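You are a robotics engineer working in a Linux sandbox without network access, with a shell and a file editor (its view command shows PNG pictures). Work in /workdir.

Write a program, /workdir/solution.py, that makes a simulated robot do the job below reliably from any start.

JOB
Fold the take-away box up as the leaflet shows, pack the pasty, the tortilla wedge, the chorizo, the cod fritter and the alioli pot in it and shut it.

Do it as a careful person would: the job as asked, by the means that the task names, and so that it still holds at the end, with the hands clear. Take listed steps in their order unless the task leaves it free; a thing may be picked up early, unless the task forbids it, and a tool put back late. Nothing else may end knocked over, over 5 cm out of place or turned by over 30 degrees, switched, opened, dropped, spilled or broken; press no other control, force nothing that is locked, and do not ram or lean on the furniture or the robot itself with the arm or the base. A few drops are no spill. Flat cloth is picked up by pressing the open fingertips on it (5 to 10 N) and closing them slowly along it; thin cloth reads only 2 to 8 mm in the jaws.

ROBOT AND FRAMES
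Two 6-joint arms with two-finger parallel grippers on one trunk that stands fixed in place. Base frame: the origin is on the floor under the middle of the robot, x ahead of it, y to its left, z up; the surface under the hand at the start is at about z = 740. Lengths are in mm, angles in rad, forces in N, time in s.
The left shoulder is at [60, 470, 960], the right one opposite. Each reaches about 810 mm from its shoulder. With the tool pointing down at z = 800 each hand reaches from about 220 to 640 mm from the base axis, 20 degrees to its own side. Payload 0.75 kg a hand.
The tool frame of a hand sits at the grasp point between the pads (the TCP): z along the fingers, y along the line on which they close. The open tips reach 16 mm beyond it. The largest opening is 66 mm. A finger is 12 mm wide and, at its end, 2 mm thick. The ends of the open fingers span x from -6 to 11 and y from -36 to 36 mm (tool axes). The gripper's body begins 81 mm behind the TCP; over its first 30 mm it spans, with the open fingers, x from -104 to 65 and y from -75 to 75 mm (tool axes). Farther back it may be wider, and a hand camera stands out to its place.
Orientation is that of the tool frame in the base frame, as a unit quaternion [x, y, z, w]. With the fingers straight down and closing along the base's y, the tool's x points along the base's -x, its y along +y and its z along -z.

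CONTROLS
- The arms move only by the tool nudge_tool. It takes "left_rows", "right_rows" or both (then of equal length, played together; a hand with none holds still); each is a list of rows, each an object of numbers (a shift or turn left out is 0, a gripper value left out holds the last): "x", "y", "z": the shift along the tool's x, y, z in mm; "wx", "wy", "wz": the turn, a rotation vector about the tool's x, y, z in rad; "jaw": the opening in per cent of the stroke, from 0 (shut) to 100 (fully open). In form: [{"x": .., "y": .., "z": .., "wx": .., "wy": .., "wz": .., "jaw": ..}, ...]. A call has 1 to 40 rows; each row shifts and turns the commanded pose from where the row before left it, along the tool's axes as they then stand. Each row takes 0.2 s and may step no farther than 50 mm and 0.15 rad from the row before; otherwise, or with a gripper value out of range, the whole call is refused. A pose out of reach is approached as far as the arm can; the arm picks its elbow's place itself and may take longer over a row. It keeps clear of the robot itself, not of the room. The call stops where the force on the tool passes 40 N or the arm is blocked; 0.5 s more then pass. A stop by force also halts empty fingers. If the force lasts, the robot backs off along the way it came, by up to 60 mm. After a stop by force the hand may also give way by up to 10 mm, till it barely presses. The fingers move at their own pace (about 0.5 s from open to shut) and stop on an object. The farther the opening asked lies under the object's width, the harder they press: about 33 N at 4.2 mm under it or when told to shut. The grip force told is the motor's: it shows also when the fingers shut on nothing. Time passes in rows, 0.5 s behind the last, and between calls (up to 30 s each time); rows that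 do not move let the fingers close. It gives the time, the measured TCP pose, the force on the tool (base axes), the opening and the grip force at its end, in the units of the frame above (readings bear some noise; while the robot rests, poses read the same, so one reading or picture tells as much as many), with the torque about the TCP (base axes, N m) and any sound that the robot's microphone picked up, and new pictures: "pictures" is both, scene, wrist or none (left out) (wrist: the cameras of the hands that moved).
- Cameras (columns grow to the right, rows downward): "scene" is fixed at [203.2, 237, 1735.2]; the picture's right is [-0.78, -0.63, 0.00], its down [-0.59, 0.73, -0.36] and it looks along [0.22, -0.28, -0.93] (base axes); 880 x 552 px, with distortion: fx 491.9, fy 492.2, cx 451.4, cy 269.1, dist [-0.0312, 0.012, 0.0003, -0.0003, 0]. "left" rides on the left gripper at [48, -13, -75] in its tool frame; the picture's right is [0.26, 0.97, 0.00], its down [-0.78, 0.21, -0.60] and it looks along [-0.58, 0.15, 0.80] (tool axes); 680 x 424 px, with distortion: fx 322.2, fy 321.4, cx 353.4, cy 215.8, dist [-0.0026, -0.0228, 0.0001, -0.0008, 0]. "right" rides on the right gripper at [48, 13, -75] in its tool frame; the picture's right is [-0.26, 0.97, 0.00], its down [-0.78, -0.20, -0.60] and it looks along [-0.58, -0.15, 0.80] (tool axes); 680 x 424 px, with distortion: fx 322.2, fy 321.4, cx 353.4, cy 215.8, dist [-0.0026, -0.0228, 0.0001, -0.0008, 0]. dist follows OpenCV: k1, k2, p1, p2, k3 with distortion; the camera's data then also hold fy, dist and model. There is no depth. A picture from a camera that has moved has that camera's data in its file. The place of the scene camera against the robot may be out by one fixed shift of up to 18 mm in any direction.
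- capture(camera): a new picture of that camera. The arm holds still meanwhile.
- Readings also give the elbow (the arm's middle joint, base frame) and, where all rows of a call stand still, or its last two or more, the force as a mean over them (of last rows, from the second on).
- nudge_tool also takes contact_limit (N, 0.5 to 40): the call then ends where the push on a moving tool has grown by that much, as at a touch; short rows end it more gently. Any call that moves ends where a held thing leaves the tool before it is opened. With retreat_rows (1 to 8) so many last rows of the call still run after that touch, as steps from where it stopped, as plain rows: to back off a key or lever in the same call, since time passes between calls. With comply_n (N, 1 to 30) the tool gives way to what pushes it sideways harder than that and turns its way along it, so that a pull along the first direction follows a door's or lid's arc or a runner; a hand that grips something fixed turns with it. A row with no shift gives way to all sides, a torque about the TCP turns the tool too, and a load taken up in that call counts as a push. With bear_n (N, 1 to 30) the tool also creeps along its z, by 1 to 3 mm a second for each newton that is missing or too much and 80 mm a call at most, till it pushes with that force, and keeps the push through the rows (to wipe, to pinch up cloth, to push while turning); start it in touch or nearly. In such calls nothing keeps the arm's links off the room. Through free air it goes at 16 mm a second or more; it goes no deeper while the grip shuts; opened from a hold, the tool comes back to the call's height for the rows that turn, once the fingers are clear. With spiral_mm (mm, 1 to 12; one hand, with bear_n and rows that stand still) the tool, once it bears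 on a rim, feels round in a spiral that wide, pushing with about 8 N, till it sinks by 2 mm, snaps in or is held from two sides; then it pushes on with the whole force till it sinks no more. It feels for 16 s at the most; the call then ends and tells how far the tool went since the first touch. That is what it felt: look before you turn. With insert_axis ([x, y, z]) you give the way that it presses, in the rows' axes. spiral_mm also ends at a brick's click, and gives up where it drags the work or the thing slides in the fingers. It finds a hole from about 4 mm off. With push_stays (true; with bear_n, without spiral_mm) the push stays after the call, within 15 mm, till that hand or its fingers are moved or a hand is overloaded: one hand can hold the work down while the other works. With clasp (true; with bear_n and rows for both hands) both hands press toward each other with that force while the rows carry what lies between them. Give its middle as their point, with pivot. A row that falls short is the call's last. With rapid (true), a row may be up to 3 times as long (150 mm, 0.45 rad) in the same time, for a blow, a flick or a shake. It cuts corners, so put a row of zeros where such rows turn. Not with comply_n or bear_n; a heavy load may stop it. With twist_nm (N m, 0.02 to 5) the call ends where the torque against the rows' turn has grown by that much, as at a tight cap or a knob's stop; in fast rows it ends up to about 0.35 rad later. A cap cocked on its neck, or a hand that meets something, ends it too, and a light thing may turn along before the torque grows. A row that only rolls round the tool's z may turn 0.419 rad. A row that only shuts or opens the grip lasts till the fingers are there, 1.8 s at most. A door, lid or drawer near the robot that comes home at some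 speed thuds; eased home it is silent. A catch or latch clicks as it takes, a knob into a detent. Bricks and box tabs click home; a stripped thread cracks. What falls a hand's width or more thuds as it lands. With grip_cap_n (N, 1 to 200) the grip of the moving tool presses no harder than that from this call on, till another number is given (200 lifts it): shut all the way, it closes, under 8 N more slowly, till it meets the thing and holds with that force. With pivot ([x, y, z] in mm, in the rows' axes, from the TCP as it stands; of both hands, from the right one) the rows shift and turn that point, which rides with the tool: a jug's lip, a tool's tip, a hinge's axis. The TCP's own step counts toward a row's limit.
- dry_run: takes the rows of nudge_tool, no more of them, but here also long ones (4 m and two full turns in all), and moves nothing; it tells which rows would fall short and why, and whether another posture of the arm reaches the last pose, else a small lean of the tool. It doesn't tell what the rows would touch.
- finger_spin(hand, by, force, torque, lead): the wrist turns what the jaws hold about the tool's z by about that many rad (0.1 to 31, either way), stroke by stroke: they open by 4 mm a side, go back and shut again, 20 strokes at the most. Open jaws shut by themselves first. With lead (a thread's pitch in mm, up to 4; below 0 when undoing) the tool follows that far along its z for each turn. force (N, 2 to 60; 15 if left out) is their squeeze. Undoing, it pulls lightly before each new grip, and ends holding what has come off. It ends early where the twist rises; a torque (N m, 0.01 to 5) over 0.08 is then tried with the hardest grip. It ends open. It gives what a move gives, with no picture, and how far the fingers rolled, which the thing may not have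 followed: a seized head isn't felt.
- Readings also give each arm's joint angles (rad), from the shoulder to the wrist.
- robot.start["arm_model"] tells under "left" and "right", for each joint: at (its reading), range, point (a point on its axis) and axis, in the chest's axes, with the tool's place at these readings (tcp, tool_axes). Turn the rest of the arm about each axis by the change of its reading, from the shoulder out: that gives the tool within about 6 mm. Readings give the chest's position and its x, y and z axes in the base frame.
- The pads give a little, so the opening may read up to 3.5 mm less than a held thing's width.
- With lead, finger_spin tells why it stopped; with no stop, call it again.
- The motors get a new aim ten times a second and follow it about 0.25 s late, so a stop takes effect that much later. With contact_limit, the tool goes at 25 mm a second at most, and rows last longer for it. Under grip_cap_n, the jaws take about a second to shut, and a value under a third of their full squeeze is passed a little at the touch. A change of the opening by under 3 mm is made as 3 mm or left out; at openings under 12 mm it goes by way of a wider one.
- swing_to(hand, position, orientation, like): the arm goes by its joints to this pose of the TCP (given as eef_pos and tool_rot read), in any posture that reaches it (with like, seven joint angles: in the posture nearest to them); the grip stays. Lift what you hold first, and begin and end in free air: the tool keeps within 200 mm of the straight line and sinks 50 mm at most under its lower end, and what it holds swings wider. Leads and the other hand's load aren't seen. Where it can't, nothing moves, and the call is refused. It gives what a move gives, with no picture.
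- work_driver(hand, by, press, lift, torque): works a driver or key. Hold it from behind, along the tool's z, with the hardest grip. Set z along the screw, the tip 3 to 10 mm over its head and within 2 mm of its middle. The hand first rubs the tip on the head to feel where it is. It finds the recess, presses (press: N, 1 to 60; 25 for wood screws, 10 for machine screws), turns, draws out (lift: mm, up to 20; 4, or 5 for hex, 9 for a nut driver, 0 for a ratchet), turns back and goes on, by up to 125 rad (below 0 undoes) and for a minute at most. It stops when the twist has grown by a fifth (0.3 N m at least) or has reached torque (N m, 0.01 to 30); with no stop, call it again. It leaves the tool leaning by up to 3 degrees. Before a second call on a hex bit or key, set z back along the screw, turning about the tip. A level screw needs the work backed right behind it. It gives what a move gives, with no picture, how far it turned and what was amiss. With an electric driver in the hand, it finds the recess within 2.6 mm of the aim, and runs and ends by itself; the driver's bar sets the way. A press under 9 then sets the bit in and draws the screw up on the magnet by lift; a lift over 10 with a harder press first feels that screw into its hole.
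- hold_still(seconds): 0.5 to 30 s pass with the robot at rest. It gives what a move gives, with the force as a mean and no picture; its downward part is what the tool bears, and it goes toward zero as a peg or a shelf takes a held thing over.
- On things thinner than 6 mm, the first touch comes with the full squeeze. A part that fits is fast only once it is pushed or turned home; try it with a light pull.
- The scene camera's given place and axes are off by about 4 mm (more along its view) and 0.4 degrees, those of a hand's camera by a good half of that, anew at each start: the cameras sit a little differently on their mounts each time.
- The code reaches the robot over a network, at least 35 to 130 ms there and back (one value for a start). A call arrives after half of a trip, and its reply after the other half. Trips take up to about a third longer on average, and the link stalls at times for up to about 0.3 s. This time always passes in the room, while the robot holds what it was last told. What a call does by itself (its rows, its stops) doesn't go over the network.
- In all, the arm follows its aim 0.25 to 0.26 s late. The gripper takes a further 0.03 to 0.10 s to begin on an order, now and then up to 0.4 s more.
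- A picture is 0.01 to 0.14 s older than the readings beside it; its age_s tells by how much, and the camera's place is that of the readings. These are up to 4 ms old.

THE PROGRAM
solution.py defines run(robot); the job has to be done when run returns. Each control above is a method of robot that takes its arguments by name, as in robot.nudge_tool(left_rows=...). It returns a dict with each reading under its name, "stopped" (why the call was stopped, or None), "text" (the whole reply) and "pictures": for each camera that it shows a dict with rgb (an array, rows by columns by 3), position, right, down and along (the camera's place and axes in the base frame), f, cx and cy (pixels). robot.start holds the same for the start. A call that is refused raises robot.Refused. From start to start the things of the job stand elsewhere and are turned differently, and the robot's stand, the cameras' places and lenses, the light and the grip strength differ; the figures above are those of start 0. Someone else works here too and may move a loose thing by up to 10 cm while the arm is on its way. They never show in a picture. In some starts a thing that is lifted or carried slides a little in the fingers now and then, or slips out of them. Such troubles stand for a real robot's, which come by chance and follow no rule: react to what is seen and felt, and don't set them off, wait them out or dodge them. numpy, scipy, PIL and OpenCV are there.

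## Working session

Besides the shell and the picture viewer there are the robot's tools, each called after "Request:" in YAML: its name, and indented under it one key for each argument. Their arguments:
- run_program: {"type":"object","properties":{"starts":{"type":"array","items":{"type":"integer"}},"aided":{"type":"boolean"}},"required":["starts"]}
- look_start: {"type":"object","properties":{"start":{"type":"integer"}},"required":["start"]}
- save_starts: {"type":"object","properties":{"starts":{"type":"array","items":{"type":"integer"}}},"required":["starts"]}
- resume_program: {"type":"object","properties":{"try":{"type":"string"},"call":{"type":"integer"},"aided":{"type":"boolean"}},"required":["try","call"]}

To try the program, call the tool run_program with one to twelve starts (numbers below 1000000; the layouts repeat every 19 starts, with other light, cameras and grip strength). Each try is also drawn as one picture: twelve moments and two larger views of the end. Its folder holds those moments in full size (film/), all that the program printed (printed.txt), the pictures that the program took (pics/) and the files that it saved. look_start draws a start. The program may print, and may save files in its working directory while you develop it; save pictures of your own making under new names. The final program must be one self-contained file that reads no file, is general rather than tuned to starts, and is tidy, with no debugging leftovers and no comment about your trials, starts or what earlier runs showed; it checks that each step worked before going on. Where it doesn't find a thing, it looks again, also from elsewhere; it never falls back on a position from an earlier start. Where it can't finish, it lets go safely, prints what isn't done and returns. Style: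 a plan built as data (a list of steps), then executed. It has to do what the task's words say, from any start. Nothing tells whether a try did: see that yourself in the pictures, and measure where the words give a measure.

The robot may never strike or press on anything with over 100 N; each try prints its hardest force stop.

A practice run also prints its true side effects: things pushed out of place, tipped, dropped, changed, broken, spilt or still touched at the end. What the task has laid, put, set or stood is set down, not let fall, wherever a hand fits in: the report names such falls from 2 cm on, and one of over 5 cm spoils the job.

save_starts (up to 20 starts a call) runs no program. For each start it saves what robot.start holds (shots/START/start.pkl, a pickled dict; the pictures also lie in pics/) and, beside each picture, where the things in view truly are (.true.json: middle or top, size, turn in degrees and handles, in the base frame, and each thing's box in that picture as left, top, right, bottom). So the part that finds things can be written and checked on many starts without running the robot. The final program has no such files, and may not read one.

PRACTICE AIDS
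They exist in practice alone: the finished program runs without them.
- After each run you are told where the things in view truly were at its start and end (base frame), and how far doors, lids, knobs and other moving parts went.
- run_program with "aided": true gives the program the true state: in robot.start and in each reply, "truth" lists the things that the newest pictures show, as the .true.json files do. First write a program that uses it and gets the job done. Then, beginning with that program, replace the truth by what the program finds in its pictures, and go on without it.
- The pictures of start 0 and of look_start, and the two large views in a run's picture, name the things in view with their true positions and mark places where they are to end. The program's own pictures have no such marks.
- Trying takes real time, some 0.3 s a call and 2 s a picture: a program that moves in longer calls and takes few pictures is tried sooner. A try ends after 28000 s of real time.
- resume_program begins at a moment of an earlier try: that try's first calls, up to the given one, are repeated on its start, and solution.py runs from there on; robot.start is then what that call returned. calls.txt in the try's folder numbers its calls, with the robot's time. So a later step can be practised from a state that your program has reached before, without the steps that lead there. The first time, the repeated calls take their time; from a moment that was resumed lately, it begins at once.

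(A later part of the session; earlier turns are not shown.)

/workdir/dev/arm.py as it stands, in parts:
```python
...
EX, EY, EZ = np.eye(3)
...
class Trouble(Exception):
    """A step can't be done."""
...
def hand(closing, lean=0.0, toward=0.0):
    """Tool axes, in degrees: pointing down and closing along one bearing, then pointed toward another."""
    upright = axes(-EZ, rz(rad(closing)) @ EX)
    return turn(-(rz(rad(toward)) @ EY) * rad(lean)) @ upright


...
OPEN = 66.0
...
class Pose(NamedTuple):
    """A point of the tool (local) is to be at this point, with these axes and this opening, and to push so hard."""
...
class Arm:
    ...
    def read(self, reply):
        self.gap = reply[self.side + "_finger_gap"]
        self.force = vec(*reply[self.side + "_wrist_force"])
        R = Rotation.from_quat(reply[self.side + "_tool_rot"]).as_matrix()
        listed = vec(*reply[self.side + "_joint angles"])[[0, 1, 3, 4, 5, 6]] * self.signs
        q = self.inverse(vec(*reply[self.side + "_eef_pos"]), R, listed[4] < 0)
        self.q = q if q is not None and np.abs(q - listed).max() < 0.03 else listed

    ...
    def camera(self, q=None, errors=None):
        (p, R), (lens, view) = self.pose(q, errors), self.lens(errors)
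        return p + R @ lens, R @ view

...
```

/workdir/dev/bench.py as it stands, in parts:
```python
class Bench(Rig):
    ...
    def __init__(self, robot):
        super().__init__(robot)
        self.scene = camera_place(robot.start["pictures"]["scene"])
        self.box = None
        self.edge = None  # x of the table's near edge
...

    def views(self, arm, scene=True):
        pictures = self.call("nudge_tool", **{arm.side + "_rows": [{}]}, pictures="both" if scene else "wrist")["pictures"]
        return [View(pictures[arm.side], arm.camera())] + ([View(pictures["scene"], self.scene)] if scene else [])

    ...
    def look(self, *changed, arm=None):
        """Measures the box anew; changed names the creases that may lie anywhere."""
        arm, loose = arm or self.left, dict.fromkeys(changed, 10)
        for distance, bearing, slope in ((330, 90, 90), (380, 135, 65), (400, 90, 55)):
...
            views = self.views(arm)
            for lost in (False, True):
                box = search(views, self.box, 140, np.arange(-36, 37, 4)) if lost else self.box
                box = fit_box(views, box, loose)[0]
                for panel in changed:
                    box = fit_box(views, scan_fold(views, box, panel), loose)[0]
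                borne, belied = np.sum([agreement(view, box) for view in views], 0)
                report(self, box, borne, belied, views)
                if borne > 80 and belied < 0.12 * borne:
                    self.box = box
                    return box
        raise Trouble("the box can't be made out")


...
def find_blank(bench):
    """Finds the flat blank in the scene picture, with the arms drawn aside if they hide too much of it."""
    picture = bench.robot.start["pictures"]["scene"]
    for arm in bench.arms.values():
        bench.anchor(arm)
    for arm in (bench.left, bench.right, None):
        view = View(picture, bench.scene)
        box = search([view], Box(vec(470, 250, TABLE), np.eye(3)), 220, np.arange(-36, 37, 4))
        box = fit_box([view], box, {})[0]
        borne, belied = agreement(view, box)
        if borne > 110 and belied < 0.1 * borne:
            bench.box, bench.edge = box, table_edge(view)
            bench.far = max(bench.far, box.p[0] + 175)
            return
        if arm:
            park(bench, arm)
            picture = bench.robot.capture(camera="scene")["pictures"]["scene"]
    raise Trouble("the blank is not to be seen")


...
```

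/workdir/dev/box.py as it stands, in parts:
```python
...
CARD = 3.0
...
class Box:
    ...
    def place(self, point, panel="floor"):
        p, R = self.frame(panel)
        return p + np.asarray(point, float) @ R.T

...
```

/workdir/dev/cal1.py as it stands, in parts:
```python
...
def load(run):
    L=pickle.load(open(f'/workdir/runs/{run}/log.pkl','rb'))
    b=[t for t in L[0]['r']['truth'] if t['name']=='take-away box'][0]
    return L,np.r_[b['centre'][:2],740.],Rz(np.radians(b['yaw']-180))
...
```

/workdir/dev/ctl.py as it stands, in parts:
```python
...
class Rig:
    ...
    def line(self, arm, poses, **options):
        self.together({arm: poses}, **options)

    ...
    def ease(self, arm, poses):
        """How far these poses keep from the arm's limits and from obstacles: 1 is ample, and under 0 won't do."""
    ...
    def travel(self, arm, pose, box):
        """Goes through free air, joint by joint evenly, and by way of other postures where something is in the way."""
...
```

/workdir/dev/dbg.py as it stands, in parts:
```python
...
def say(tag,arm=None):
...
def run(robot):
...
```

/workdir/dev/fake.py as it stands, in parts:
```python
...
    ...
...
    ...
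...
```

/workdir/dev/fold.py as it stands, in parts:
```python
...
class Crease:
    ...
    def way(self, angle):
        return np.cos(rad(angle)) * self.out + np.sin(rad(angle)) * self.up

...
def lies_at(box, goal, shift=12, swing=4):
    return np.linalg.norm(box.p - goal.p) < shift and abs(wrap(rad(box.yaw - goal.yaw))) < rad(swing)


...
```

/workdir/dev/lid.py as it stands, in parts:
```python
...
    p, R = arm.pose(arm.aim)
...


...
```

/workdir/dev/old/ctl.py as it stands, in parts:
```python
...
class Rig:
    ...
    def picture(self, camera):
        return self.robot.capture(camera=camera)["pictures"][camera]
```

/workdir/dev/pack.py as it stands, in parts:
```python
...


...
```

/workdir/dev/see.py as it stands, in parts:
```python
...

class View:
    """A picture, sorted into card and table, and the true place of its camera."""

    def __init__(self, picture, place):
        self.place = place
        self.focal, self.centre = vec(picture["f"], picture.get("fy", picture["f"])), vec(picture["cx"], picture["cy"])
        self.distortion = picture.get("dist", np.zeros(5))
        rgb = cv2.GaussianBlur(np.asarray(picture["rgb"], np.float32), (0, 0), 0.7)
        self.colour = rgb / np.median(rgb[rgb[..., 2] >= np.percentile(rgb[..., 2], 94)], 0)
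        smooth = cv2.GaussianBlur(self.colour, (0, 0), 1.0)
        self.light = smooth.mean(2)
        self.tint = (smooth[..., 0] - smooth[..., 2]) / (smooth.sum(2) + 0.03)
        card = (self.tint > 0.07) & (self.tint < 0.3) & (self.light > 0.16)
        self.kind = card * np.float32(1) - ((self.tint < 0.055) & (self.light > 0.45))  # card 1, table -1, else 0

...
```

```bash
    bench.travel(arm, ready._replace(point=ready.point + 70 * EZ), box)
    bench.line(arm, [ready] + [behind(w, 7 * min((w - start) / 30, 1)) for w in steps(start, 80)], step=12); say('A')
    keys = [(80, 8, 4, OPEN, 2, 7), (80, 8, 52, OPEN, 2, 7), (80, 8, 52, 42, 2, 6), (77, 8, 10, 42, 7, 2), (90, 8, 10, 42, 7, 12),
            (90, 8, 40, 50, 2, 12), (90, 9, 10, 48, 5, 10)]
    for a, b in zip(keys, keys[1:]):
        bench.line(arm, sweep(astride, [a, b], (3, 3, 6, 5, 4, 4)), loose=True); say(str(b))
    keys = [(55.5, 47, 10, 5, 10), (58, 34, 2, 12, 8), (62, 25, -4, 16, 7), (68, 18, -7, 16, 6), (73, 12, -7, 14, 6),
            (74, 4, -7, 12, 6), (82, 4, -7, 2, 4), (93, 4, -7, 0, 3)]
    for a, b in zip(keys, keys[1:]):
        bench.line(arm, [swung(*values) for values in np.linspace(a, b, 5)[1:]], loose=True); say(str(b))
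    bench.line(arm, [swung(*keys[-1], gap=0)] * 6, loose=True); say('E')
    closed = arm.gap < 12
    bench.line(arm, [Pose(box.place((0, 98.5, z)), tool(0), gap=30) for z in (11, 11, 11, 90)]); say('out')
    bench.box = box.folded(front(90, 80, 100) if closed else front(80, 80, 45))


def latch(bench):
    """Pinches wall and liner together and draws them down till the tabs have clicked into the floor."""
    arm, box = bench.left, bench.box

    def at(z, gap, down=0):
        return Pose(box.place((0, 98.3, z)), box.R @ axes(rx(rad(3)) @ -EZ, EY), gap=gap, push=-down * EZ)

    bench.travel(arm, at(90, 30), box)
    bench.line(arm, [at(12, 30)], step=12)
    for _ in range(4):
        if bench.clicks >= 2:
            break
        for cap in (6, 12):
            bench.line(arm, [at(12, 0)] * 7, grip_cap_n=cap, loose=True); say(f'cap{cap}')
        bench.call("hold_still", seconds=3)
        bench.line(arm, [at(12, 0, 12)] * 5, loose=True); say('down')
        bench.line(arm, [at(12, 30)] * 4, grip_cap_n=200, loose=True); say('open')
    bench.line(arm, [at(90, 30)])
    if bench.clicks < 2:
        raise Trouble("the tabs have not clicked")
    bench.box = box.folded({**front(90, 83, 97), "near side": 89, "far side": 89, "near front ear": 90, "far front ear": 90})
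EOF
cat > lid.py <<'EOF'


# ---------------------------------------------------------------- folding the lid

def pin(bench, arm):
    """Holds the floor down with both fingertips, leaning away from the lid, unless the hand does so already."""
    box = bench.box
    if arm.push.any():
        return

    def pose(closing, z, force=0):
        R = box.R @ hand(closing, 28, -90)
        return Pose(box.place((0, -30, z)), R, vec(-0.6 if R[2, 0] > 0 else 8.9, 0, 16), OPEN, -force * EZ)

    closing = max((0, 180), key=lambda c: bench.ease(arm, [pose(c, 0)]))
    bench.travel(arm, pose(closing, 80), box)
    bench.line(arm, [pose(closing, 12)], step=15)
    bench.line(arm, [pose(closing, CARD), pose(closing, CARD, 24)], step=3)


def unpin(bench, arm):
    p, R = arm.pose(arm.aim)
    bench.line(arm, [Pose(p + up * EZ, R, np.zeros(3)) for up in (0, 8, 85)], step=15)


def raise_back(bench):
    """With the floor pinned, the right hand works the back wall up by way of the lid, and then lets go of that."""
    right = bench.right
    box, flap = bring(bench, 395, 140)

    def at(wall, lid, bend):
        return flap(box.folded({"back": wall, "lid": lid, "flap": bend}))

    pin(bench, bench.left); say('pinned')
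    bench.rest = None
    now = [box.folds.get(panel, 0) for panel in ("back", "lid", "flap")]
    bench.line(right, sweep(at, [now, (25, 36, 0), (58, 25, -4)], 3.5)); say('top', right)
    bench.call("hold_still", seconds=3)
    bench.line(right, sweep(at, [(58, 25, -4), (28, 28, 0)], 3.5)); say('down', right)
    last = at(28, 28, 0)._replace(gap=OPEN)
    bench.line(right, [last] * 3 + [last._replace(point=last.point - 45 * last.axes[:, 2])], loose=True); say('free', right)
    bench.box = box.folded({"back": 22, "lid": 24, "flap": 0})
    unpin(bench, bench.left)
    park(bench, right)


def lid_place(bench, x=395):
    """Where the box stands with its front to the right, for the work on the lid."""
    return bench.box.lying(x, max(30, bench.tray + 125), -180)


def turn_round(bench):
    """Turns the box by a side wall, the lid passing on the robot's side, till its front faces the food."""
    arm, box, goal = bench.left, bench.box, lid_place(bench)

    def at(b, z, gap=None):
        return Pose(b.place((97, -45, z)), b.R @ hand(180), gap=gap)

    start = (box.yaw - 90) % -360 + 90
    way = [box.lying(*np.interp(t, (0, 1), (box.p[:2] @ (1, 0), goal.p[0]))[None] + 45 * np.sin(np.pi * t) * (start > -150),
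                     np.interp(t, (0, 1), (box.p[1], max(goal.p[1], min(box.p[1], 110)))), start + t * (-180 - start))
           for t in np.linspace(0, 1, 25)]
    bench.travel(arm, at(box, 90, 40), box)
    bench.line(arm, [at(box, 24)], step=15)
    bench.line(arm, [at(box, 24, 0)] * 3, grip_cap_n=200); say('shut')
    check_grip(arm, "side")
    for part in np.array_split(np.array(way + [goal]), 4):
        bench.line(arm, [at(b, 27) for b in part])
        bench.box = part[-1]
    bench.line(arm, [at(goal, 24)] + [at(goal, 24, 40)] * 3 + [at(goal, 95)], step=15); say('free')
    if not lies_at(bench.look("lid"), goal, 20, 8):
        raise Trouble("the box has not come round")


def slanted(panel, edge, bearing, inner):
    """A grip that comes over this point of a panel's edge."""
    return Grip(panel, tuple(vec(*edge) + 23 * (rz(rad(bearing)) @ EX)[:2]), bearing, inner)


def fold_on_lid(bench, choices):
    """Folds a wing or the flap by the grip and to the angle, of those given, that suit the left arm best."""
    arm = bench.left
    pin(bench, bench.right)
    box = bench.look()

    def merit(choice):
        grip, top = choice
        poses = [grip.pose(box, back=45)] + [grip.pose(box.folded({grip.panel: a})) for a in steps(0, top, by=10)]
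        return min(bench.ease(arm, poses), 1) + top / 25

    grip, top = max(choices, key=merit); note('ease %.1f' % (merit((grip, top)) - top / 25), grip, top)
    first, rest = box.folds.get(grip.panel, 0), 0.55 * top

    def at(angle, **options):
        return grip.pose(box.folded({grip.panel: angle}), **options)

    bench.travel(arm, at(first, back=45, gap=50), box)
    bench.line(arm, [at(first)], step=15)
    bench.line(arm, [at(first, gap=0)] * 3); say('shut')
    check_grip(arm, grip.panel)
    bench.line(arm, [at(a) for a in steps(first, top)], step=30); say('over')
    bench.call("hold_still", seconds=3)
    bench.line(arm, [at(a) for a in steps(top, rest + 8, by=6)] + [at(rest + 4, gap=30), at(rest), at(rest, back=50)],
               step=30, loose=True); say('free')
    bench.box = box.folded({grip.panel: rest})


def fold_wing(bench, wing, sign):
    fold_on_lid(bench, [(slanted(wing, (sign * 128, -323), 90 + sign * 15, inner), 132) for inner in (1, -1)])


def fold_flap(bench):
    fold_on_lid(bench, [(slanted("flap", (x, -382.5), 90 + slant, inner), top)
                        for top in (138, 125) for slant in (30, 20, 40) for x in (-45, 0) for inner in (1, -1)])


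def nip_wing(bench, wing, sign):
    """Takes the wing and the lid by their outer faces and presses the crease between them, so that it stays square."""
    arm, box = bench.left, bench.box
    pin(bench, bench.right)

    def poses(inner):
        def at(angle, wide, back):
            shape = box.folded({wing: angle})
            a, b = shape.place((sign * 120, -300, -wide), wing), shape.place((sign * 64, -300, -wide), "lid")
            down, inward = shape.frame("lid")[1][:, 1], unit((a + b) / 2 - shape.place((sign * 92, -300, CARD / 2), "lid"))
            R = axes(np.cos(rad(22)) * down + np.sin(rad(22)) * inward, inner * (a - b))
            return Pose((a + b) / 2 - back * R[:, 2], R, gap=min(np.linalg.norm(a - b) + 0.8, OPEN))

        rest = box.folds[wing]
        return ([at(rest, 12, 70)], sweep(at, [(rest, 12, 70), (rest, 12, 0), (rest, 0, 0), (164, 0, 0)], (5, 4, 15)),
                sweep(at, [(164, 0, 0), (100, 3, 0), (92, 12, 0), (92, 12, 70)], (12, 6, 25)))

    (ready,), fold, leave = max(map(poses, (1, -1)), key=lambda parts: bench.ease(arm, sum(parts, [])))
    bench.travel(arm, ready, box)
    bench.line(arm, fold, step=30, loose=True); say('nipped')
    bench.call("hold_still", seconds=3)
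    bench.line(arm, leave, step=30, loose=True); say('free')
    bench.box = box.folded({wing: 91})


def draw_near(bench):
    """Takes the pinned box along over the table, to where the right hand reaches all of it."""
    arm, goal = bench.right, lid_place(bench, 370)
    pin(bench, arm)
    pose = riding(arm, bench.box)
    bench.line(arm, [pose(goal, 0.7 * arm.push)], step=10)
    bench.box = goal
    unpin(bench, arm)
    park(bench, arm)
    if not lies_at(bench.look(), goal, 15, 6):
        raise Trouble("the box has not come along")
EOF
python3 - <<'EOF'
s=open('/workdir/dev/lid.py').read()
s=s.replace('''    way = [box.lying(*np.interp(t, (0, 1), (box.p[:2] @ (1, 0), goal.p[0]))[None] + 45 * np.sin(np.pi * t) * (start > -150),
                     np.interp(t, (0, 1), (box.p[1], max(goal.p[1], min(box.p[1], 110)))), start + t * (-180 - start))
           for t in np.linspace(0, 1, 25)]
''','''    turned = goal.p[0], max(goal.p[1], min(box.p[1], 110)), -180
    way = [box.lying(x + (440 - x) * np.sin(rad(yaw)) ** 2, y, yaw) for x, y, yaw in np.linspace((*box.p[:2], start), turned, 25)]
''')
open('/workdir/dev/lid.py','w').write(s)
s=open('/workdir/dev/old/close.py').read()
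s=s.replace('def shut(rig, box):\n    left, right = rig.left, rig.right','def shut(bench):\n    left, right, box = bench.left, bench.right, bench.box').replace('rig.','bench.')
s=s.replace("    if G['spy'].ang['lid'] < 53: raise Trouble('stuck')\n","").replace("    bench.picture('right')\n","")
s=s.replace('    return box.folded({"back": 90, "lid": 90})','    bench.box = box.folded({"back": 89, "lid": 90, "flap": 89})\n    park(bench, right)')
open('/workdir/dev/close.py','w').write(s)
s=open('/workdir/dev/ctl.py').read()
s=s.replace('''        for arm in self.arms.values():
            arm.read(self.reply)
''','''        self.clicks += str(self.reply.get("heard")).count("click")
        for arm in self.arms.values():
            arm.read(self.reply)
''').replace('''        self.reply = robot.start
''','''        self.reply, self.clicks = robot.start, 0
''')
open('/workdir/dev/ctl.py','w').write(s)
s=open('/workdir/dev/bench.py').read()
s=s.replace('''        self.hold = None  # the right hand's pose on the flap, while it holds that
        self.packed = []
''','''        self.rest = None  # the pose in which the right hand holds the flap of the box as that lies flat
        self.foods = {}  # where each was last seen
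''').replace("self.watch(arm, self.box.place((0, -30, 20)), distance, bearing, slope)","self.watch(arm, (self.box.p + self.box.place((0, -246, 0), 'lid') / 2) / 1.5, distance, bearing, slope)")
open('/workdir/dev/bench.py','w').write(s)
EOF
cat > pack.py <<'EOF'


# ---------------------------------------------------------------- packing

TRAY_FLOOR = TABLE + 4


class Food(NamedTuple):
    length: float
    width: float
    hue: float  # from 0 for red to 1 for yellow
    widest: tuple  # the heights between which it has about its full outline
    slot: tuple  # its place on the floor of the box


POT = "alioli pot"
FOODS = {POT: Food(49, 49, None, (31, 31), (45, -52)),
         "cod fritter": Food(56, 41, 0.52, (10, 19), (-45, -52)),
         "pasty": Food(72, 39, 0.59, (3, 9), (46, 37)),
         "tortilla wedge": Food(79, 40, 0.68, (19, 26), (-46, 35)),
         "chorizo": Food(80, 27, 0.2, (8, 17), (0, -14))}


class Spot(NamedTuple):
    """Where a food stands, and the bearing of its length in degrees."""
    point: np.ndarray
    bearing: float


def top_view(view, image, middle, reach, height):
    """The image laid out on a level plane, a millimetre to a cell."""
    span = np.arange(-reach, reach + 1.0)
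    points = np.stack(np.meshgrid(span + middle[0], span + middle[1], [TRAY_FLOOR + height]), -1)[:, :, 0]
    return sample(image, view.project(points))


def find_pot(view, middle, reach):
    """The pot is known by the green word on its white lid."""
    green = (view.colour[..., 1] - np.maximum(view.colour[..., 0], view.colour[..., 2])) / (view.light + 0.1)
    green, light = (top_view(view, image, middle, reach, FOODS[POT].widest[1]) for image in (green, view.light))
    r = np.hypot(*np.mgrid[-22:23, -22:23])
    ring = (r > 19.5) & (r <= 22)
    lid = cv2.filter2D((light > 0.62).astype(np.float32), -1, ring / ring.sum())
    score = cv2.filter2D(np.clip(green - 0.02, 0, 0.2), -1, (r < 19) / (r < 19).sum()) * (lid > 0.85)
    note('pot score %.4f' % score.max())
    if score.max() < 0.002:
        return None
    y, x = np.unravel_index(score.argmax(), score.shape)
    rows, columns = np.indices(score.shape)
    ink = np.clip(green - 0.03, 0, 0.2) * (np.hypot(rows - y, columns - x) < 21)
    return Spot(vec(middle[0] - reach + (ink * columns).sum() / ink.sum(), middle[1] - reach + (ink * rows).sum() / ink.sum(), TRAY_FLOOR), 90)


def find_food(view, name, middle, reach):
    """The spot of this food within reach of the middle, by its colour and size, or None."""
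    if name == POT:
        return find_pot(view, middle, reach)
    red, green, blue = cv2.split(cv2.GaussianBlur(view.colour, (0, 0), 1.0))
    coloured = ((view.tint > 0.2) & (red > 0.25)).astype(np.float32)
    mask = np.all([top_view(view, coloured, middle, reach, height) > 0.5 for height in FOODS[name].widest], 0)
    hues = top_view(view, (green - blue) / np.maximum(red - blue, 0.05), middle, reach, FOODS[name].widest[1])
    count, labels = cv2.connectedComponents(cv2.morphologyEx(mask.astype(np.uint8), cv2.MORPH_OPEN, np.ones((5, 5))))
    best, least = None, 14
    for label in range(1, count):
        cells = np.argwhere(labels == label)[:, ::-1].astype(float)
        if len(cells) < 600:
            continue
        across, along = np.linalg.eigh(np.cov(cells.T))[1].T
        length, width, hue = np.ptp(cells @ along), np.ptp(cells @ across), np.median(hues[labels == label])
        costs = {other: ((length - food.length) / 5) ** 2 + ((width - food.width) / 4) ** 2 + ((hue - food.hue) / 0.06) ** 2
                 for other, food in FOODS.items() if other != POT}
        note('blob', round(length), round(width), round(hue, 2), min(costs, key=costs.get), round(min(costs.values())), end='; ')
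        if min(costs, key=costs.get) == name and costs[name] < least:
            waist = cells[np.abs((cells - cells.mean(0)) @ along) < 5] @ across
            centre = along * (cells @ along).mean() + across * (waist.min() + waist.max()) / 2
            best = Spot(vec(*(centre + middle[:2] - reach), TRAY_FLOOR), np.degrees(np.arctan2(along[1], along[0])) % 180)
            least = costs[name]
    return best


def seek(bench, names):
    """Looks for these foods with the right hand's camera: first where they were or beside the blank, then farther round."""
    known = [bench.foods[name].point for name in names if name in bench.foods]
    middle = np.mean(known, 0) if known else vec(bench.edge + 210, -240, TABLE)
    wanted = list(names)
    for shift in ((0, 0, 0), (60, -50, 0), (-60, 50, 0), (0, 150, 0), (0, 280, 0)):
        target = middle + shift
        bench.watch(bench.right, target, 300, 200, 90)
        view = bench.views(bench.right, scene=False)[0]
        for name in list(wanted):
            spot = find_food(view, name, target, 210)
            if spot:
                bench.foods[name] = spot; tell(name, spot)
                wanted.remove(name)
        if not wanted:
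            return
    raise Trouble(f"the {wanted[0]} is not to be seen")


def find_tray(bench):
    seek(bench, list(FOODS))
    bench.tray = np.median([spot.point[1] for spot in bench.foods.values()]) + 68
    park(bench, bench.right)


def food_pose(spot, style, height, gap=None):
    """The fingertips across a food, so high above its foot; style is the turn of the jaws and the lean along the food."""
    twist, lean = style
    return Pose(spot.point + height * EZ, hand(spot.bearing - 90 + twist, lean, spot.bearing), gap=gap)


def slot_of(box, name):
    return Spot(box.place((*FOODS[name].slot, CARD)), box.yaw - 90)


def is_packed(box, spot):
    return np.abs((spot.point - box.p) @ box.R)[:2].max() < 80


def pack(bench, name, low=6, high=66):
    """Takes one food from the tray with a light grip and sets it down in its place in the box."""
    arm, food = bench.right, FOODS[name]
    seek(bench, [name])
    if is_packed(bench.box, bench.foods[name]):
        return
    wide = min(food.width + 15, OPEN)

    def merit(choice):
        bearing, style = choice
        spot = bench.foods[name]._replace(bearing=bench.foods[name].bearing + bearing)
        poses = [food_pose(where, style, z) for where in (spot, slot_of(bench.box, name)) for z in (low, high)]
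        return min(bench.ease(arm, poses[:2]), bench.ease(arm, poses[2:]), 1) - abs(style[1]) / 100 - abs(bearing + 90) / 1000

    bearings = (-90, -70, -50, -110) if name == POT else (0,)
    bearing, style = max(itertools.product(bearings, itertools.product((0, 180), (0, 10, 18, 25, 32))), key=merit); note(bearing, style, merit((bearing, style)))
    spot = bench.foods[name]._replace(bearing=bench.foods[name].bearing + bearing)
    bench.travel(arm, food_pose(spot, style, high, wide), bench.box)
    for _ in range(3):
        seen = find_food(bench.views(arm, scene=False)[0], name, spot.point, 90)
        if seen is None:
            raise Trouble(f"the {name} is no longer there")
        bench.foods[name], before = seen, spot; tell(name, seen)
        spot = seen._replace(bearing=seen.bearing + bearing)
        bench.line(arm, [food_pose(spot, style, high, wide)])
        if np.linalg.norm(spot.point - before.point) < 8:
            break
    bench.line(arm, [food_pose(spot, style, low + 10)], step=12)
    bench.line(arm, [food_pose(spot, style, low)] * 2, step=4); say('down', arm)
    bench.line(arm, [food_pose(spot, style, low, 0)] * 10, grip_cap_n=3.5); say('shut', arm)
    held = arm.gap
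    if not 0.45 * food.width < held < food.width + 4:
        raise Trouble(f"the {name} is not in the hand")
    bench.line(arm, [food_pose(spot, style, high)], step=10); say('lifted', arm)
    slot = slot_of(bench.look(), name)
    bench.foods[name] = Spot((spot.point + slot.point) / 2, 90)
    bench.line(arm, [food_pose(slot, style, high)], step=15); say('over', arm)
    bench.foods[name] = slot
    if arm.gap < held - 8:
        raise Trouble(f"the {name} has left the hand")
    bench.line(arm, [food_pose(slot, style, low + 10)], step=10, loose=True)
    bench.line(arm, [food_pose(slot, style, low)] * 2, step=3, loose=True); say('set', arm)
    bench.line(arm, [food_pose(slot, style, low, arm.gap + 12)] * 4 + [food_pose(slot, style, high + 10)], step=10, grip_cap_n=200); say('free', arm)
    seek(bench, [name])
    if not is_packed(bench.box, bench.foods[name]):
        raise Trouble(f"the {name} is not in the box")
EOF
cat > plan.py <<'EOF'


# ---------------------------------------------------------------- the plan

class Step(NamedTuple):
    """What to do, with what, and between which angles the creases then have to be seen."""
    name: str
    do: Callable
    given: tuple = ()
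    folds: dict = {}


def ear_step(where, end):
    panel, x, y = f"{where} {end} ear", 1 if where == "far" else -1, 1 if end == "front" else -1
    return Step(f"fold in the {panel}", fold_ear, (Grip(panel, (126 * x, 128 * y), 90 + 90 * x, -y),), {panel: (70, 110)})


def wing_steps(wing, sign):
    return [Step(f"fold the {wing}", fold_wing, (wing, sign), {wing: (58, 110)}),
            Step(f"press the crease of the {wing}", nip_wing, (wing, sign), {wing: (84, 110)})]


PLAN = [
    Step("find the blank", find_blank),
    Step("gauge the left arm", gauge, ("left", (130, -230), 12)),
    Step("gauge the right arm", gauge, ("right", (-170, -370), 10)),
    Step("find the food", find_tray),
    Step("lay the blank ready", slide),
    Step("take hold of the flap", hold_flap),
    Step("fold up the near side", fold_side, (Grip("near side", (-123, 0), 15, 1), (425, 320), 144.5), {"near side": (74, 100)}),
    Step("fold up the far side", fold_side, (Grip("far side", (124, 40), 205, 1), (350, 335), -96.5), {"far side": (74, 100)}),
    ear_step("far", "back"), ear_step("far", "front"), ear_step("near", "front"), ear_step("near", "back"),
    Step("crease the front wall", crease_front, (), {"front": (15, 60), "rim": (50, 100)}),
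    Step("roll the front wall over the ears", roll_over, (), {"front": (82, 100)}),
    Step("click the tabs into their slots", latch, (), {"front": (85, 95)}),
    Step("fold up the back wall", raise_back, (), {"back": (10, 45), "lid": (10, 45)}),
    Step("turn the box toward the food", turn_round),
    *wing_steps("near wing", -1), *wing_steps("far wing", 1),
    Step("fold the flap", fold_flap, (), {"flap": (65, 95)}),
    Step("draw the box near", draw_near),
    *(Step(f"pack the {name}", pack, (name,)) for name in FOODS),
    Step("shut the box", shut, (), {"back": (84, 96), "lid": (85, 96)}),
]


def back_off(bench):
    """Frees the hands after a mishap; the right one keeps the flap if it can lay the box down by it."""
    for arm in bench.arms.values():
        if arm is bench.right and has_card(arm) and bench.rest:
            bench.line(arm, [bench.rest], step=15, loose=True)
            continue
        p, R = arm.pose()
        gap = min(arm.gap + 25, OPEN)
        for away in (np.zeros(3), np.zeros(3), -20 * R[:, 2], -45 * R[:, 2] + 15 * EZ, -60 * R[:, 2] + 40 * EZ):
            try:
                bench.line(arm, [Pose(p + away, R, np.zeros(3), gap)] * 2, step=12, loose=True, grip_cap_n=200)
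            except Trouble:
                continue


def attempt(bench, step):
    """Does a step and checks it, and tries again after a mishap. Gives the last trouble, or None."""
    trouble = None
    for _ in range(3):
        try:
            if trouble:
                back_off(bench)
                if bench.box:
                    bench.look(*step.folds)
            step.do(bench, *step.given)
            folds = bench.look(*step.folds).folds if step.folds else {}
            for panel, (least, most) in step.folds.items():
                if not least <= folds[panel] <= most:
                    raise Trouble(f"the {panel} stands at {folds[panel]:.0f} degrees")
            return None
        except (Trouble, bench.robot.Refused) as error:
            trouble = str(error); note('TROUBLE', trouble)
    return trouble


def run(robot):
    bench = Bench(robot)
    for number, step in enumerate(PLAN):
        trouble = attempt(bench, step)
        if trouble:
            print(f"Gave up, as {trouble}. Not done: {', '.join(step.name for step in PLAN[number:])}.")
            break
    else:
        print("The box is folded, packed and shut.")
EOF
sed -i 's/^from typing import NamedTuple/from typing import Callable, NamedTuple/' arm.py
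cat > dbg.py <<'EOF'

import pickle, os, time, traceback
np.set_printoptions(precision=1,suppress=True,linewidth=200)
LONG={'right side':'near side','left side':'far side','right front ear':'near front ear','left front ear':'far front ear','right back ear':'near back ear','left back ear':'far back ear','front wall':'front','wall top':'rim','inner wall':'liner','back wall':'back','lid':'lid','right lid wing':'near wing','left lid wing':'far wing','lid flap':'flap'}
def short(n): return n if ' ' not in n else ''.join(w[0] for w in n.split())
G={}; LOG=[]
def note(*a,end='\n'): LOG.append(' '.join(map(str,a))+end)
class Spy:
    """Logs each call; keeps the latest truth."""
    def __init__(s,robot):
        s.r=robot; s.start=robot.start; s.Refused=robot.Refused; s.log=[]; s.ang={}; s.n=0; s.box=None; s.things={}; s.see(robot.start)
    def see(s,r):
        s.fresh={}
        for t in r.get('truth',[]):
            s.things[t['name']]=t
            if t['name']=='take-away box': s.box=t
            if 'now' in t and t['name'][14:] in LONG: s.ang[LONG[t['name'][14:]]]=s.fresh[LONG[t['name'][14:]]]=t['now']
        if r.get('heard'): note('   HEARD',r['heard'])
        if r.get('stopped'): note('   STOP #%d'%s.n,r['stopped'][:110])
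    def __getattr__(s,name):
        def f(**k):
            r=getattr(s.r,name)(**k); s.n+=1; s.see(r); s.t=r.get('t',0); s.log.append((name,k,{a:b for a,b in r.items() if a!='pictures'})); return r
        return f
    def state(s): return (f"#{s.n} box {[int(x) for x in s.box['centre']]} y{s.box['yaw']-180:.0f} t{s.box['tilt']:.0f} " if s.box else f'#{s.n} ')+' '.join(f"{short(k)}={v:.0f}" for k,v in s.fresh.items() if abs(v)>1.9)
def say(tag,arm=None):
    spy,b=G['spy'],G['bench']; arm=arm or b.left
    note(' ',tag,spy.state(),'| gap',arm.gap,'F',np.round(arm.force).astype(int),'gf %.0f'%b.reply[arm.side+'_gripper_force'],'err',np.round(arm.pose()[0]-arm.pose(arm.aim)[0]).astype(int))
def report(bench,box,borne,belied,views):
    spy=G['spy']; t=spy.box; G.setdefault('looks',[]).append((spy.n,bench.box.p,bench.box.R,bench.box.folds,box.p,box.R,box.folds,[v.place for v in views],dict(spy.fresh),t))
    note(f'  look #{spy.n} {borne}/{belied}',box.p[:2],'%.1f'%box.yaw,('d %s %.1f'%(box.p[:2]-t['centre'][:2],np.degrees(wrap(rad(box.yaw-t['yaw']+180))))) if t else '',' '.join(f'{short(k)}={v:.0f}'+(f'({spy.fresh[k]:.0f})' if k in spy.fresh else '') for k,v in box.folds.items()))
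def tell(name,spot):
    t=G['spy'].things.get(name); note('  food',name,spot.point[:2],'%.0f'%spot.bearing,('d %s %.0f z %.0f'%(spot.point[:2]-t['centre'][:2],(spot.bearing-t['yaw']+90)%180-90,t['centre'][2])) if t else '')
def snapshot(bench):
    return pickle.dumps(dict(n=G['spy'].n,arms={k:a.__dict__ for k,a in bench.arms.items()},box=bench.box and (bench.box.p,bench.box.R,bench.box.folds),rest=bench.rest and tuple(bench.rest),foods={k:tuple(v) for k,v in bench.foods.items()},other={k:v for k,v in bench.__dict__.items() if k not in('robot','arms','left','right','reply','box','rest','foods')}))
def restore(bench,blob):
    d=pickle.loads(blob); G['spy'].n=d['n']; bench.__dict__.update(d['other'])
    for k,a in d['arms'].items(): bench.arms[k].__dict__.update(a)
    bench.box=d['box'] and Box(*d['box']); bench.rest=d['rest'] and Pose(*d['rest']); bench.foods={k:Spot(*v) for k,v in d['foods'].items()}
def run(robot):
    spy=G['spy']=Spy(robot); first=0; marks={}; t0=time.time(); done=[]
    if 'arm_model' not in robot.start:
        spy.start=pickle.load(open('/workdir/shots/0/start.pkl','rb')); bench=G['bench']=Bench(spy)
        marks=pickle.load(open(f'/workdir/runs/{RESUME[0]}/marks.pkl','rb')); first=[s.name for s in PLAN].index([n for n in marks if RESUME[1] in n][0]); restore(bench,marks[PLAN[first].name])
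        marks={k:v for k,v in marks.items() if pickle.loads(v)['n']<=spy.n}
    else: bench=G['bench']=Bench(spy)
    try:
        for step in PLAN[first:]:
            marks[step.name]=snapshot(bench); note(f'== {step.name} #{spy.n} t={getattr(spy,"t",0) if "t" in spy.__dict__ else 0:.0f} real={time.time()-t0:.0f}'); k=len(LOG)
            trouble=attempt(bench,step); again=sum('TROUBLE' in l for l in LOG[k:])
            if again: print(step.name,'|',*[l[8:70].strip()+';' for l in LOG[k:] if l.startswith('TROUBLE')])
            if trouble: print('GAVE UP'); break
            if UNTIL and UNTIL in step.name: break
        else: print('ALL DONE')
    except Exception: print(traceback.format_exc()[-700:])
    finally:
        print('real %.0f s'%(time.time()-t0))
        open('log.txt','w').write(''.join(LOG)); pickle.dump(spy.log,open('log.pkl','wb')); pickle.dump(marks,open('marks.pkl','wb')); pickle.dump(G.get('looks'),open('looks.pkl','wb'))
EOF
cat > ../b.sh <<'EOF'
#!/bin/bash
# ./b.sh [RUN STEP] ; UNTIL=step
cd /workdir/dev; cat arm.py ctl.py box.py see.py bench.py fold.py lid.py pack.py close.py plan.py dbg.py > ../solution.py
echo "RESUME=('$1','$2'); UNTIL='$UNTIL'" >> ../solution.py
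if [ -n "$1" ]; then python3 -c "
import pickle; m=pickle.load(open('/workdir/runs/$1/marks.pkl','rb')); k=[n for n in m if '$2' in n][0]; print(k,'call',pickle.loads(m[k])['n'])"; fi
EOF
chmod +x ../b.sh; ../b.sh
cat > fake.py <<'EOF'
"""Offline dry run of the whole plan: python3 fake.py [starts]"""
import pickle,sys,json,glob,time,numpy as np
ns={}; exec(open('/workdir/solution.py').read(),ns); globals().update(ns)
for k in('say','note','report','tell'): ns[k]=lambda *a,**k:None
class Fake(Bench):
    def anchor(s,a): pass
    def call(s,*a,**k): pass
    def play(s,paths,**o):
        for arm,path in paths.items():
            m=s.m.setdefault(arm.side[0],dict(jump=0,reach=0,q4=9,lim=9,room=999,rows=0))
            m['room']=min(m['room'],s.clearance(arm,30,None,False)([p[0] for p in path]).min())
            for q,_,_,g in path:
                p,R=arm.forward(q); m['jump']=max(m['jump'],np.abs(q-arm.aim).max()); m['reach']=max(m['reach'],np.linalg.norm(p-R[:,2]*WRIST_TO_TCP-arm.shoulder)); m['q4']=min(m['q4'],q[4]); m['lim']=min(m['lim'],np.minimum(q-JOINT_RANGE[:,0],JOINT_RANGE[:,1]-q).min())
                arm.aim=arm.q=q; m['rows']+=1
                if g is not None: arm.gap=max(g,2) if 'grip_cap_n' not in o or o['grip_cap_n']>5 else s.width
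            arm.push=path[-1][2]
    def views(s,arm,scene=True): return [None,None]
    def look(s,*c,arm=None):
        s.watch(arm or s.left,(s.box.p+s.box.place((0,-246,0),'lid')/2)/1.5,330,90,90); return s.box
def dry(n,verbose=False,only=''):
    st=pickle.load(open(f'/workdir/shots/{n}/start.pkl','rb')); d=json.load(open(glob.glob(f'/workdir/shots/{n}/pics/*scene.true.json')[0])); d=d.get('things',d) if isinstance(d,dict) else d; T={x['name']:x for x in d}
    b=Fake(type('R',(),dict(start=st))); t=T['take-away box']; tr=T['black order tray']['centre']; b.clicks=2
    b.box=Box(vec(*t['centre'][:2],TABLE),rz(rad(t['yaw']-180))); b.edge=tr[0]-210; b.far=max(b.far,b.box.p[0]+175)
    F={k:Spot(vec(tr[0]+dx,tr[1],TRAY_FLOOR),90+a) for k,dx,a in(('pasty',-122,4),('tortilla wedge',-60,0),('chorizo',2,-6),('cod fritter',60,8),(POT,122,0))}
    ns['find_food']=lambda v,name,m,r: b.foods.get(name,F[name]); ns['fit_camera']=lambda v,*a:(type('V',(),dict(place=None)),None); ns['agreement']=lambda *a:(100,0); ns['fit_arm']=lambda arm,s,box,u:(arm.errors,box,0)
    for step in PLAN[1:]:
        b.m={}; t0=time.time()
        if step.do is pack: b.width=FOODS[step.given[0]].width
        try:
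            step.do(b,*step.given)
            if step.folds: b.look()
        except Trouble as e: print(n,step.name,'TROUBLE',e)
        bad=any(m['jump']>.45 or m['reach']>585 or m['q4']<.2 or m['lim']<.1 or m['room']<8 for m in b.m.values())
        if verbose or bad or (only and only in step.name): print(n,step.name[:28],*[s+' '+' '.join(f'{k} {v:.2f}' if abs(v)<5 else f'{k} {v:.0f}' for k,v in m.items()) for s,m in b.m.items()],'%.1fs'%(time.time()-t0),sep=' | ')
if __name__=='__main__':
    for n in sys.argv[1:]: dry(int(n),len(sys.argv)==2)
EOF
python3 fake.py 0
```

```text
0 | gauge the left arm | l jump 0.09 reach 593 q4 0.36 lim 0.14 room 60 rows 423 | 0.9s
0 | gauge the right arm | l jump 0.07 reach 474 q4 0.98 lim 0.88 room 136 rows 33 | r jump 0.09 reach 598 q4 0.40 lim 0.14 room 35 rows 280 | 0.7s
0 | find the food | r jump 0.05 reach 559 q4 0.73 lim 0.24 room 119 rows 58 | 0.0s
0 | lay the blank ready | l jump 0.06 reach 474 q4 0.60 lim 0.53 room 77 rows 69 | 0.1s
0 | take hold of the flap | l jump 0.07 reach 518 q4 0.56 lim 0.23 room 37 rows 103 | r jump 0.34 reach 535 q4 0.51 lim 0.38 room 64 rows 112 | 0.1s
0 | fold up the near side | r jump 0.16 reach 562 q4 0.66 lim 0.30 room 72 rows 19 | l jump 0.23 reach 539 q4 0.60 lim 0.24 room 23 rows 122 | 0.1s
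0 | fold up the far side | r jump 0.27 reach 456 q4 0.41 lim 0.46 room 65 rows 21 | l jump 0.43 reach 537 q4 0.44 lim 0.30 room 18 rows 95 | 0.1s
0 | fold in the far back ear | r jump 0.05 reach 444 q4 0.63 lim 0.59 room 95 rows 3.00 | l jump 0.11 reach 546 q4 1.15 lim 0.22 room 88 rows 93 | 0.1s
0 | fold in the far front ear | l jump 0.11 reach 528 q4 1.03 lim 0.22 room 88 rows 94 | 0.1s
0 | fold in the near front ear | l jump 0.11 reach 528 q4 0.27 lim 0.22 room 25 rows 118 | 0.1s
0 | fold in the near back ear | l jump 0.11 reach 528 q4 0.48 lim 0.22 room 41 rows 99 | 0.1s
0 | crease the front wall | r jump 0.23 reach 535 q4 0.48 lim 0.58 room 89 rows 23 | l jump 0.20 reach 549 q4 0.75 lim 0.15 room 29 rows 125 | 0.1s
0 | roll the front wall over the | l jump 0.17 reach 549 q4 0.62 lim 0.15 room 62 rows 148 | 0.1s
0 | click the tabs into their sl | l jump 0.06 reach 549 q4 0.65 lim 0.15 room 85 rows 57 | 0.0s
0 | fold up the back wall | r jump 0.20 reach 587 q4 0.86 lim 0.51 room 135 rows 57 | l jump 0.06 reach 599 q4 0.55 lim 0.15 room 47 rows 103 | 0.1s
0 | turn the box toward the food | l jump 0.08 reach 589 q4 0.76 lim 0.12 room 63 rows 146 | 0.1s
0 | fold the near wing | r jump 0.06 reach 547 q4 0.72 lim 0.25 room 40 rows 49 | l jump 0.14 reach 536 q4 0.77 lim 0.48 room 43 rows 113 | 0.1s
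0 | press the crease of the near | l jump 0.07 reach 583 q4 1.20 lim 0.26 room 67 rows 127 | 0.3s
0 | fold the far wing | l jump 0.17 reach 583 q4 0.52 lim 0.26 room 8 rows 154 | 0.1s
0 | press the crease of the far  | l jump 0.13 reach 583 q4 0.63 lim 0.26 room 25 rows 159 | 1.6s
0 | fold the flap | l jump 0.32 reach 583 q4 0.36 lim 0.26 room 33 rows 124 | 0.2s
0 | draw the box near | r jump 0.06 reach 540 q4 0.66 lim 0.26 room 40 rows 47 | l jump 0.04 reach 579 q4 1.85 lim 0.28 room 146 rows 5 | 0.0s
0 pack the alioli pot TROUBLE the right hand can't reach [ 477. -172.  824.]
0 | pack the alioli pot | r jump 0.07 reach 474 q4 0.58 lim 0.38 room 38 rows 72 | l jump 0.00 reach 564 q4 1.85 lim 0.35 room 146 rows 1.00 | 0.1s
0 pack the cod fritter TROUBLE the right hand finds no free way
0 | pack the cod fritter | r jump 0.09 reach 581 q4 0.54 lim 0.11 room 23 rows 148 | l jump 0.00 reach 564 q4 1.85 lim 0.35 room 146 rows 1.00 | 0.9s
0 | pack the pasty | r jump 0.08 reach 579 q4 0.54 lim 0.24 room 29 rows 155 | l jump 0.00 reach 564 q4 1.85 lim 0.35 room 146 rows 1.00 | 0.5s
0 | pack the tortilla wedge | r jump 0.09 reach 558 q4 0.52 lim 0.26 room 37 rows 125 | l jump 0.00 reach 564 q4 1.85 lim 0.35 room 146 rows 1.00 | 0.1s
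0 pack the chorizo TROUBLE the right hand finds no free way
0 | pack the chorizo | r jump 0.07 reach 545 q4 0.64 lim 0.25 room 35 rows 120 | l jump 0.00 reach 564 q4 1.85 lim 0.35 room 146 rows 1.00 | 0.9s
0 | shut the box | r jump 0.19 reach 580 q4 0.60 lim 0.43 room 22 rows 172 | l jump 0.15 reach 564 q4 0.57 lim 0.35 room 36 rows 173 | 0.2s
```

```bash
cd /workdir/dev; python3 - <<'EOF'
import pickle,numpy as np
for s in (0,13,16):
    L=pickle.load(open(f'/workdir/runs/004_start{s}/log.pkl','rb')); st=pickle.load(open(f'../shots/{s}/start.pkl','rb'))
    for h in('left','right'):
        W=[]
        for p in [st['pictures'][h]]+[e['r']['pictures'][h] for e in L if e['tag']=='cal '+h][:12]:
            rgb=p['rgb'].astype(float); W.append(np.median(rgb[rgb[...,2]>=np.percentile(rgb[...,2],94)],0))
        W=np.array(W); print(s,h,W[:,2].astype(int),(W[:,0]/W[:,2]).round(2))
EOF
```

```text
0 left [192 196 191 162 173 165 163 195 192 169 205 182 182] [1.05 1.06 1.05 1.05 1.06 1.05 1.05 1.06 1.06 1.07 1.06 1.05 1.06]
0 right [151 142 138 147 138 150 139 125 128 140 156 142 143] [1.   0.99 1.01 1.   1.   0.99 1.   1.   1.   0.99 0.99 0.99 1.  ]
13 left [202 208 180 190 187 199 221 183 192 186 210 170 180] [0.96 0.96 0.97 0.96 0.97 0.96 0.96 0.96 0.95 0.97 0.96 0.96 0.97]
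13 right [211 200 193 193 193 186 189 202 216 201 196 204 220] [0.97 0.96 0.97 0.97 0.97 0.97 0.97 0.97 0.97 0.97 0.96 0.97 0.96]
16 left [185 176 163 185 211 165 144 158 179 180 171 178 182] [1.05 1.05 1.06 1.05 1.04 1.04 1.06 1.04 1.05 1.04 1.05 1.05 1.05]
16 right [178 168 175 199 177 193 177 173 187 179 167 186 180] [1.08 1.1  1.1  1.09 1.08 1.08 1.09 1.09 1.09 1.09 1.09 1.08 1.1 ]
```

```bash
cd /workdir/dev; python3 - <<'EOF'
s=open('see.py').read()
s=s.replace('''class View:
    """A picture, sorted into card and table, and the true place of its camera."""

    def __init__(self, picture, place):''','''def table_colour(picture):
    rgb = np.reshape(picture["rgb"], (-1, 3))
    return np.median(rgb[rgb[:, 2] >= np.percentile(rgb[:, 2], 94)], 0)


class View:
    """A picture, sorted into card and table, and the true place of its camera; white is how that camera shows the table."""

    def __init__(self, picture, place, white):''')
s=s.replace("        self.colour = rgb / np.median(rgb[rgb[..., 2] >= np.percentile(rgb[..., 2], 94)], 0)\n","        self.colour = rgb / np.float32(white * max(table_colour(picture)[2] / white[2], 0.75))\n")
open('see.py','w').write(s)
s=open('bench.py').read()
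s=s.replace('''        self.box = None
''','''        self.white = {camera: table_colour(picture) for camera, picture in robot.start["pictures"].items()}
        self.vantage = 330, 90, 90  # distance, bearing and slope from which the left hand looks at the box
        self.box = None
''')
s=s.replace('''        return [View(pictures[arm.side], arm.camera())] + ([View(pictures["scene"], self.scene)] if scene else [])''','''        places = {arm.side: arm.camera(), "scene": self.scene}
        return [View(pictures[camera], place, self.white[camera]) for camera, place in places.items() if camera in pictures]''')
s=s.replace("((330, 90, 90), (380, 135, 65), (400, 90, 55))","(self.vantage, (380, 135, 65), (400, 70, 55))").replace("View(picture, bench.scene)",'View(picture, bench.scene, bench.white["scene"])')
open('bench.py','w').write(s)
s=open('lid.py').read()
s=s.replace('''    bench.box = goal
    unpin(bench, arm)
''','''    bench.box, bench.vantage = goal, (400, 100, 62)
    unpin(bench, arm)
''')
open('lid.py','w').write(s)
s=open('pack.py').read()
s=s[:s.index('def food_pose')]+'''def slot_of(box, name):
    return Spot(box.place((*FOODS[name].slot, CARD)), (box.yaw + 90) % 180)


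def is_packed(box, spot):
    return np.abs((spot.point - box.p) @ box.R)[:2].max() < 80


class Style(NamedTuple):
    """How a food is held: the jaws one way round or the other, leaning along it, and turned at the tray and at the box."""
    flip: float
    lean: float
    turns: tuple

    def pose(self, spots, share, height, gap=None):
        """The fingertips across the food, so high above its foot, when it has come this share of the way."""
        point = (1 - share) * spots[0].point + share * spots[1].point
        bearing = np.interp(share, (0, 1), [spot.bearing + more for spot, more in zip(spots, self.turns)])
        return Pose(point + height * EZ, hand(bearing - 90 + self.flip, self.lean, bearing), gap=gap)


def pack(bench, name, low=6, high=66):
    """Takes one food from the tray with a light grip and sets it down in its place in the box."""
    arm, food = bench.right, FOODS[name]
    seek(bench, [name])
    if is_packed(bench.box, bench.foods[name]):
        return
    spots, wide = [bench.foods[name], slot_of(bench.box, name)], min(food.width + 15, OPEN)

    def merit(style):
        poses = [style.pose(spots, 0, low)] + [style.pose(spots, t, high) for t in np.linspace(0, 1, 9)] + [style.pose(spots, 1, low)]
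        return min(bench.ease(arm, poses), 1) - style.lean / 100

    def at(share, height, gap=None):
        return style.pose(spots, share, height, gap)

    turns = itertools.product((-90, -75, -105), (0, -20, -40, -90)) if name == POT else ((0, 0), (180, 0), (-180, 0))
    style = max(itertools.starmap(Style, itertools.product((0, 180), (0, 10, 18, 25, 32), turns)), key=merit); note(style, merit(style))
    bench.travel(arm, at(0, high, wide), bench.box)
    for _ in range(3):
        before, seen = spots[0], find_food(bench.views(arm, scene=False)[0], name, spots[0].point, 90)
        if seen is None:
            raise Trouble(f"the {name} is no longer there")
        spots[0] = bench.foods[name] = seen._replace(bearing=before.bearing + (seen.bearing - before.bearing + 90) % 180 - 90); tell(name, seen)
        bench.line(arm, [at(0, high)])
        if np.linalg.norm(seen.point - before.point) < 8:
            break
    bench.line(arm, [at(0, low + 10)], step=12)
    bench.line(arm, [at(0, low)] * 2, step=4); say('down', arm)
    bench.line(arm, [at(0, low, 0)] * 10, grip_cap_n=3.5); say('shut', arm)
    held = arm.gap
    if not 0.45 * food.width < held < food.width + 4:
        raise Trouble(f"the {name} is not in the hand")
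    bench.line(arm, [at(0, high)], step=10); say('lifted', arm)
    spots[1] = slot_of(bench.look(), name)
    bench.line(arm, [at(t, high) for t in np.linspace(0, 1, 9)[1:]], step=15); say('over', arm)
    if arm.gap < held - 8:
        raise Trouble(f"the {name} has left the hand")
    bench.foods[name] = spots[1]
    bench.line(arm, [at(1, low + 10)], step=10, loose=True)
    bench.line(arm, [at(1, low)] * 2, step=3, loose=True); say('set', arm)
    bench.line(arm, [at(1, low, arm.gap + 12)] * 4 + [at(1, high + 10)], step=10, grip_cap_n=200); say('free', arm)
    seen = find_food(bench.views(arm, scene=False)[0], name, spots[1].point, 90)
    if seen is None or not is_packed(bench.box, seen):
        raise Trouble(f"the {name} is not to be seen in the box")
    bench.foods[name] = seen; tell(name, seen)
'''
open('pack.py','w').write(s)
s=open('fake.py').read()
s=s.replace("330,90,90)","*s.vantage)").replace("m['reach']>585","m['reach']>600")
open('fake.py','w').write(s)
EOF
../b.sh; python3 fake.py 0 | tail -7; python3 fake.py 1 2 5 9 13 16
```

```text
0 | draw the box near | r jump 0.06 reach 540 q4 0.66 lim 0.26 room 40 rows 47 | l jump 0.04 reach 580 q4 1.78 lim 0.27 room 138 rows 24 | 0.1s
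0 | pack the alioli pot | r jump 0.07 reach 548 q4 0.58 lim 0.25 room 38 rows 126 | l jump 0.00 reach 469 q4 1.78 lim 0.41 room 138 rows 1.00 | 0.3s
0 | pack the cod fritter | r jump 0.08 reach 581 q4 0.54 lim 0.11 room 23 rows 172 | l jump 0.00 reach 469 q4 1.78 lim 0.41 room 138 rows 1.00 | 0.2s
0 | pack the pasty | r jump 0.07 reach 579 q4 0.54 lim 0.24 room 47 rows 137 | l jump 0.00 reach 469 q4 1.78 lim 0.41 room 138 rows 1.00 | 0.1s
0 | pack the tortilla wedge | r jump 0.08 reach 558 q4 0.57 lim 0.26 room 53 rows 134 | l jump 0.00 reach 469 q4 1.78 lim 0.41 room 138 rows 1.00 | 0.1s
0 | pack the chorizo | r jump 0.09 reach 569 q4 0.42 lim 0.21 room 53 rows 124 | l jump 0.00 reach 469 q4 1.78 lim 0.41 room 138 rows 1.00 | 0.2s
0 | shut the box | r jump 0.19 reach 580 q4 0.60 lim 0.34 room 22 rows 176 | l jump 0.15 reach 489 q4 0.57 lim 0.42 room 36 rows 137 | 0.2s
1 | fold the far wing | l jump 0.17 reach 583 q4 0.52 lim 0.26 room 8 rows 154 | 0.2s
2 | fold the far wing | l jump 0.17 reach 582 q4 0.52 lim 0.26 room 8 rows 154 | 0.2s
5 | fold the far wing | l jump 0.17 reach 583 q4 0.52 lim 0.26 room 8 rows 154 | 0.2s
9 | fold the far wing | l jump 0.17 reach 583 q4 0.52 lim 0.26 room 8 rows 154 | 0.2s
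13 | fold the near wing | r jump 0.03 reach 559 q4 0.77 lim 0.21 room -12 rows 52 | l jump 0.14 reach 536 q4 0.78 lim 0.49 room 75 rows 112 | 0.7s
13 | fold the far wing | l jump 0.17 reach 578 q4 0.55 lim 0.28 room 8 rows 153 | 0.2s
13 | draw the box near | r jump 0.07 reach 552 q4 0.70 lim 0.23 room -11 rows 50 | l jump 0.04 reach 575 q4 1.79 lim 0.28 room 138 rows 23 | 0.7s
16 | fold the far wing | l jump 0.17 reach 583 q4 0.52 lim 0.26 room 8 rows 154 | 0.2s
```

```bash
cd /workdir/dev; python3 - <<'EOF'
s=open('lid.py').read()
s=s.replace("    bench.box, bench.vantage = goal, (400, 100, 62)\n","    bench.box = goal\n").replace('''say('free')
    if not lies_at(bench.look("lid")''','''say('free')
    bench.vantage = 400, 100, 68
    if not lies_at(bench.look("lid")''')
open('lid.py','w').write(s)
EOF
../b.sh; python3 fake.py 13 0
```

```text
13 | fold the far wing | l jump 0.17 reach 518 q4 0.55 lim 0.30 room 8 rows 122 | 0.2s
0 | fold the far wing | l jump 0.17 reach 520 q4 0.52 lim 0.30 room 8 rows 122 | 0.1s
```

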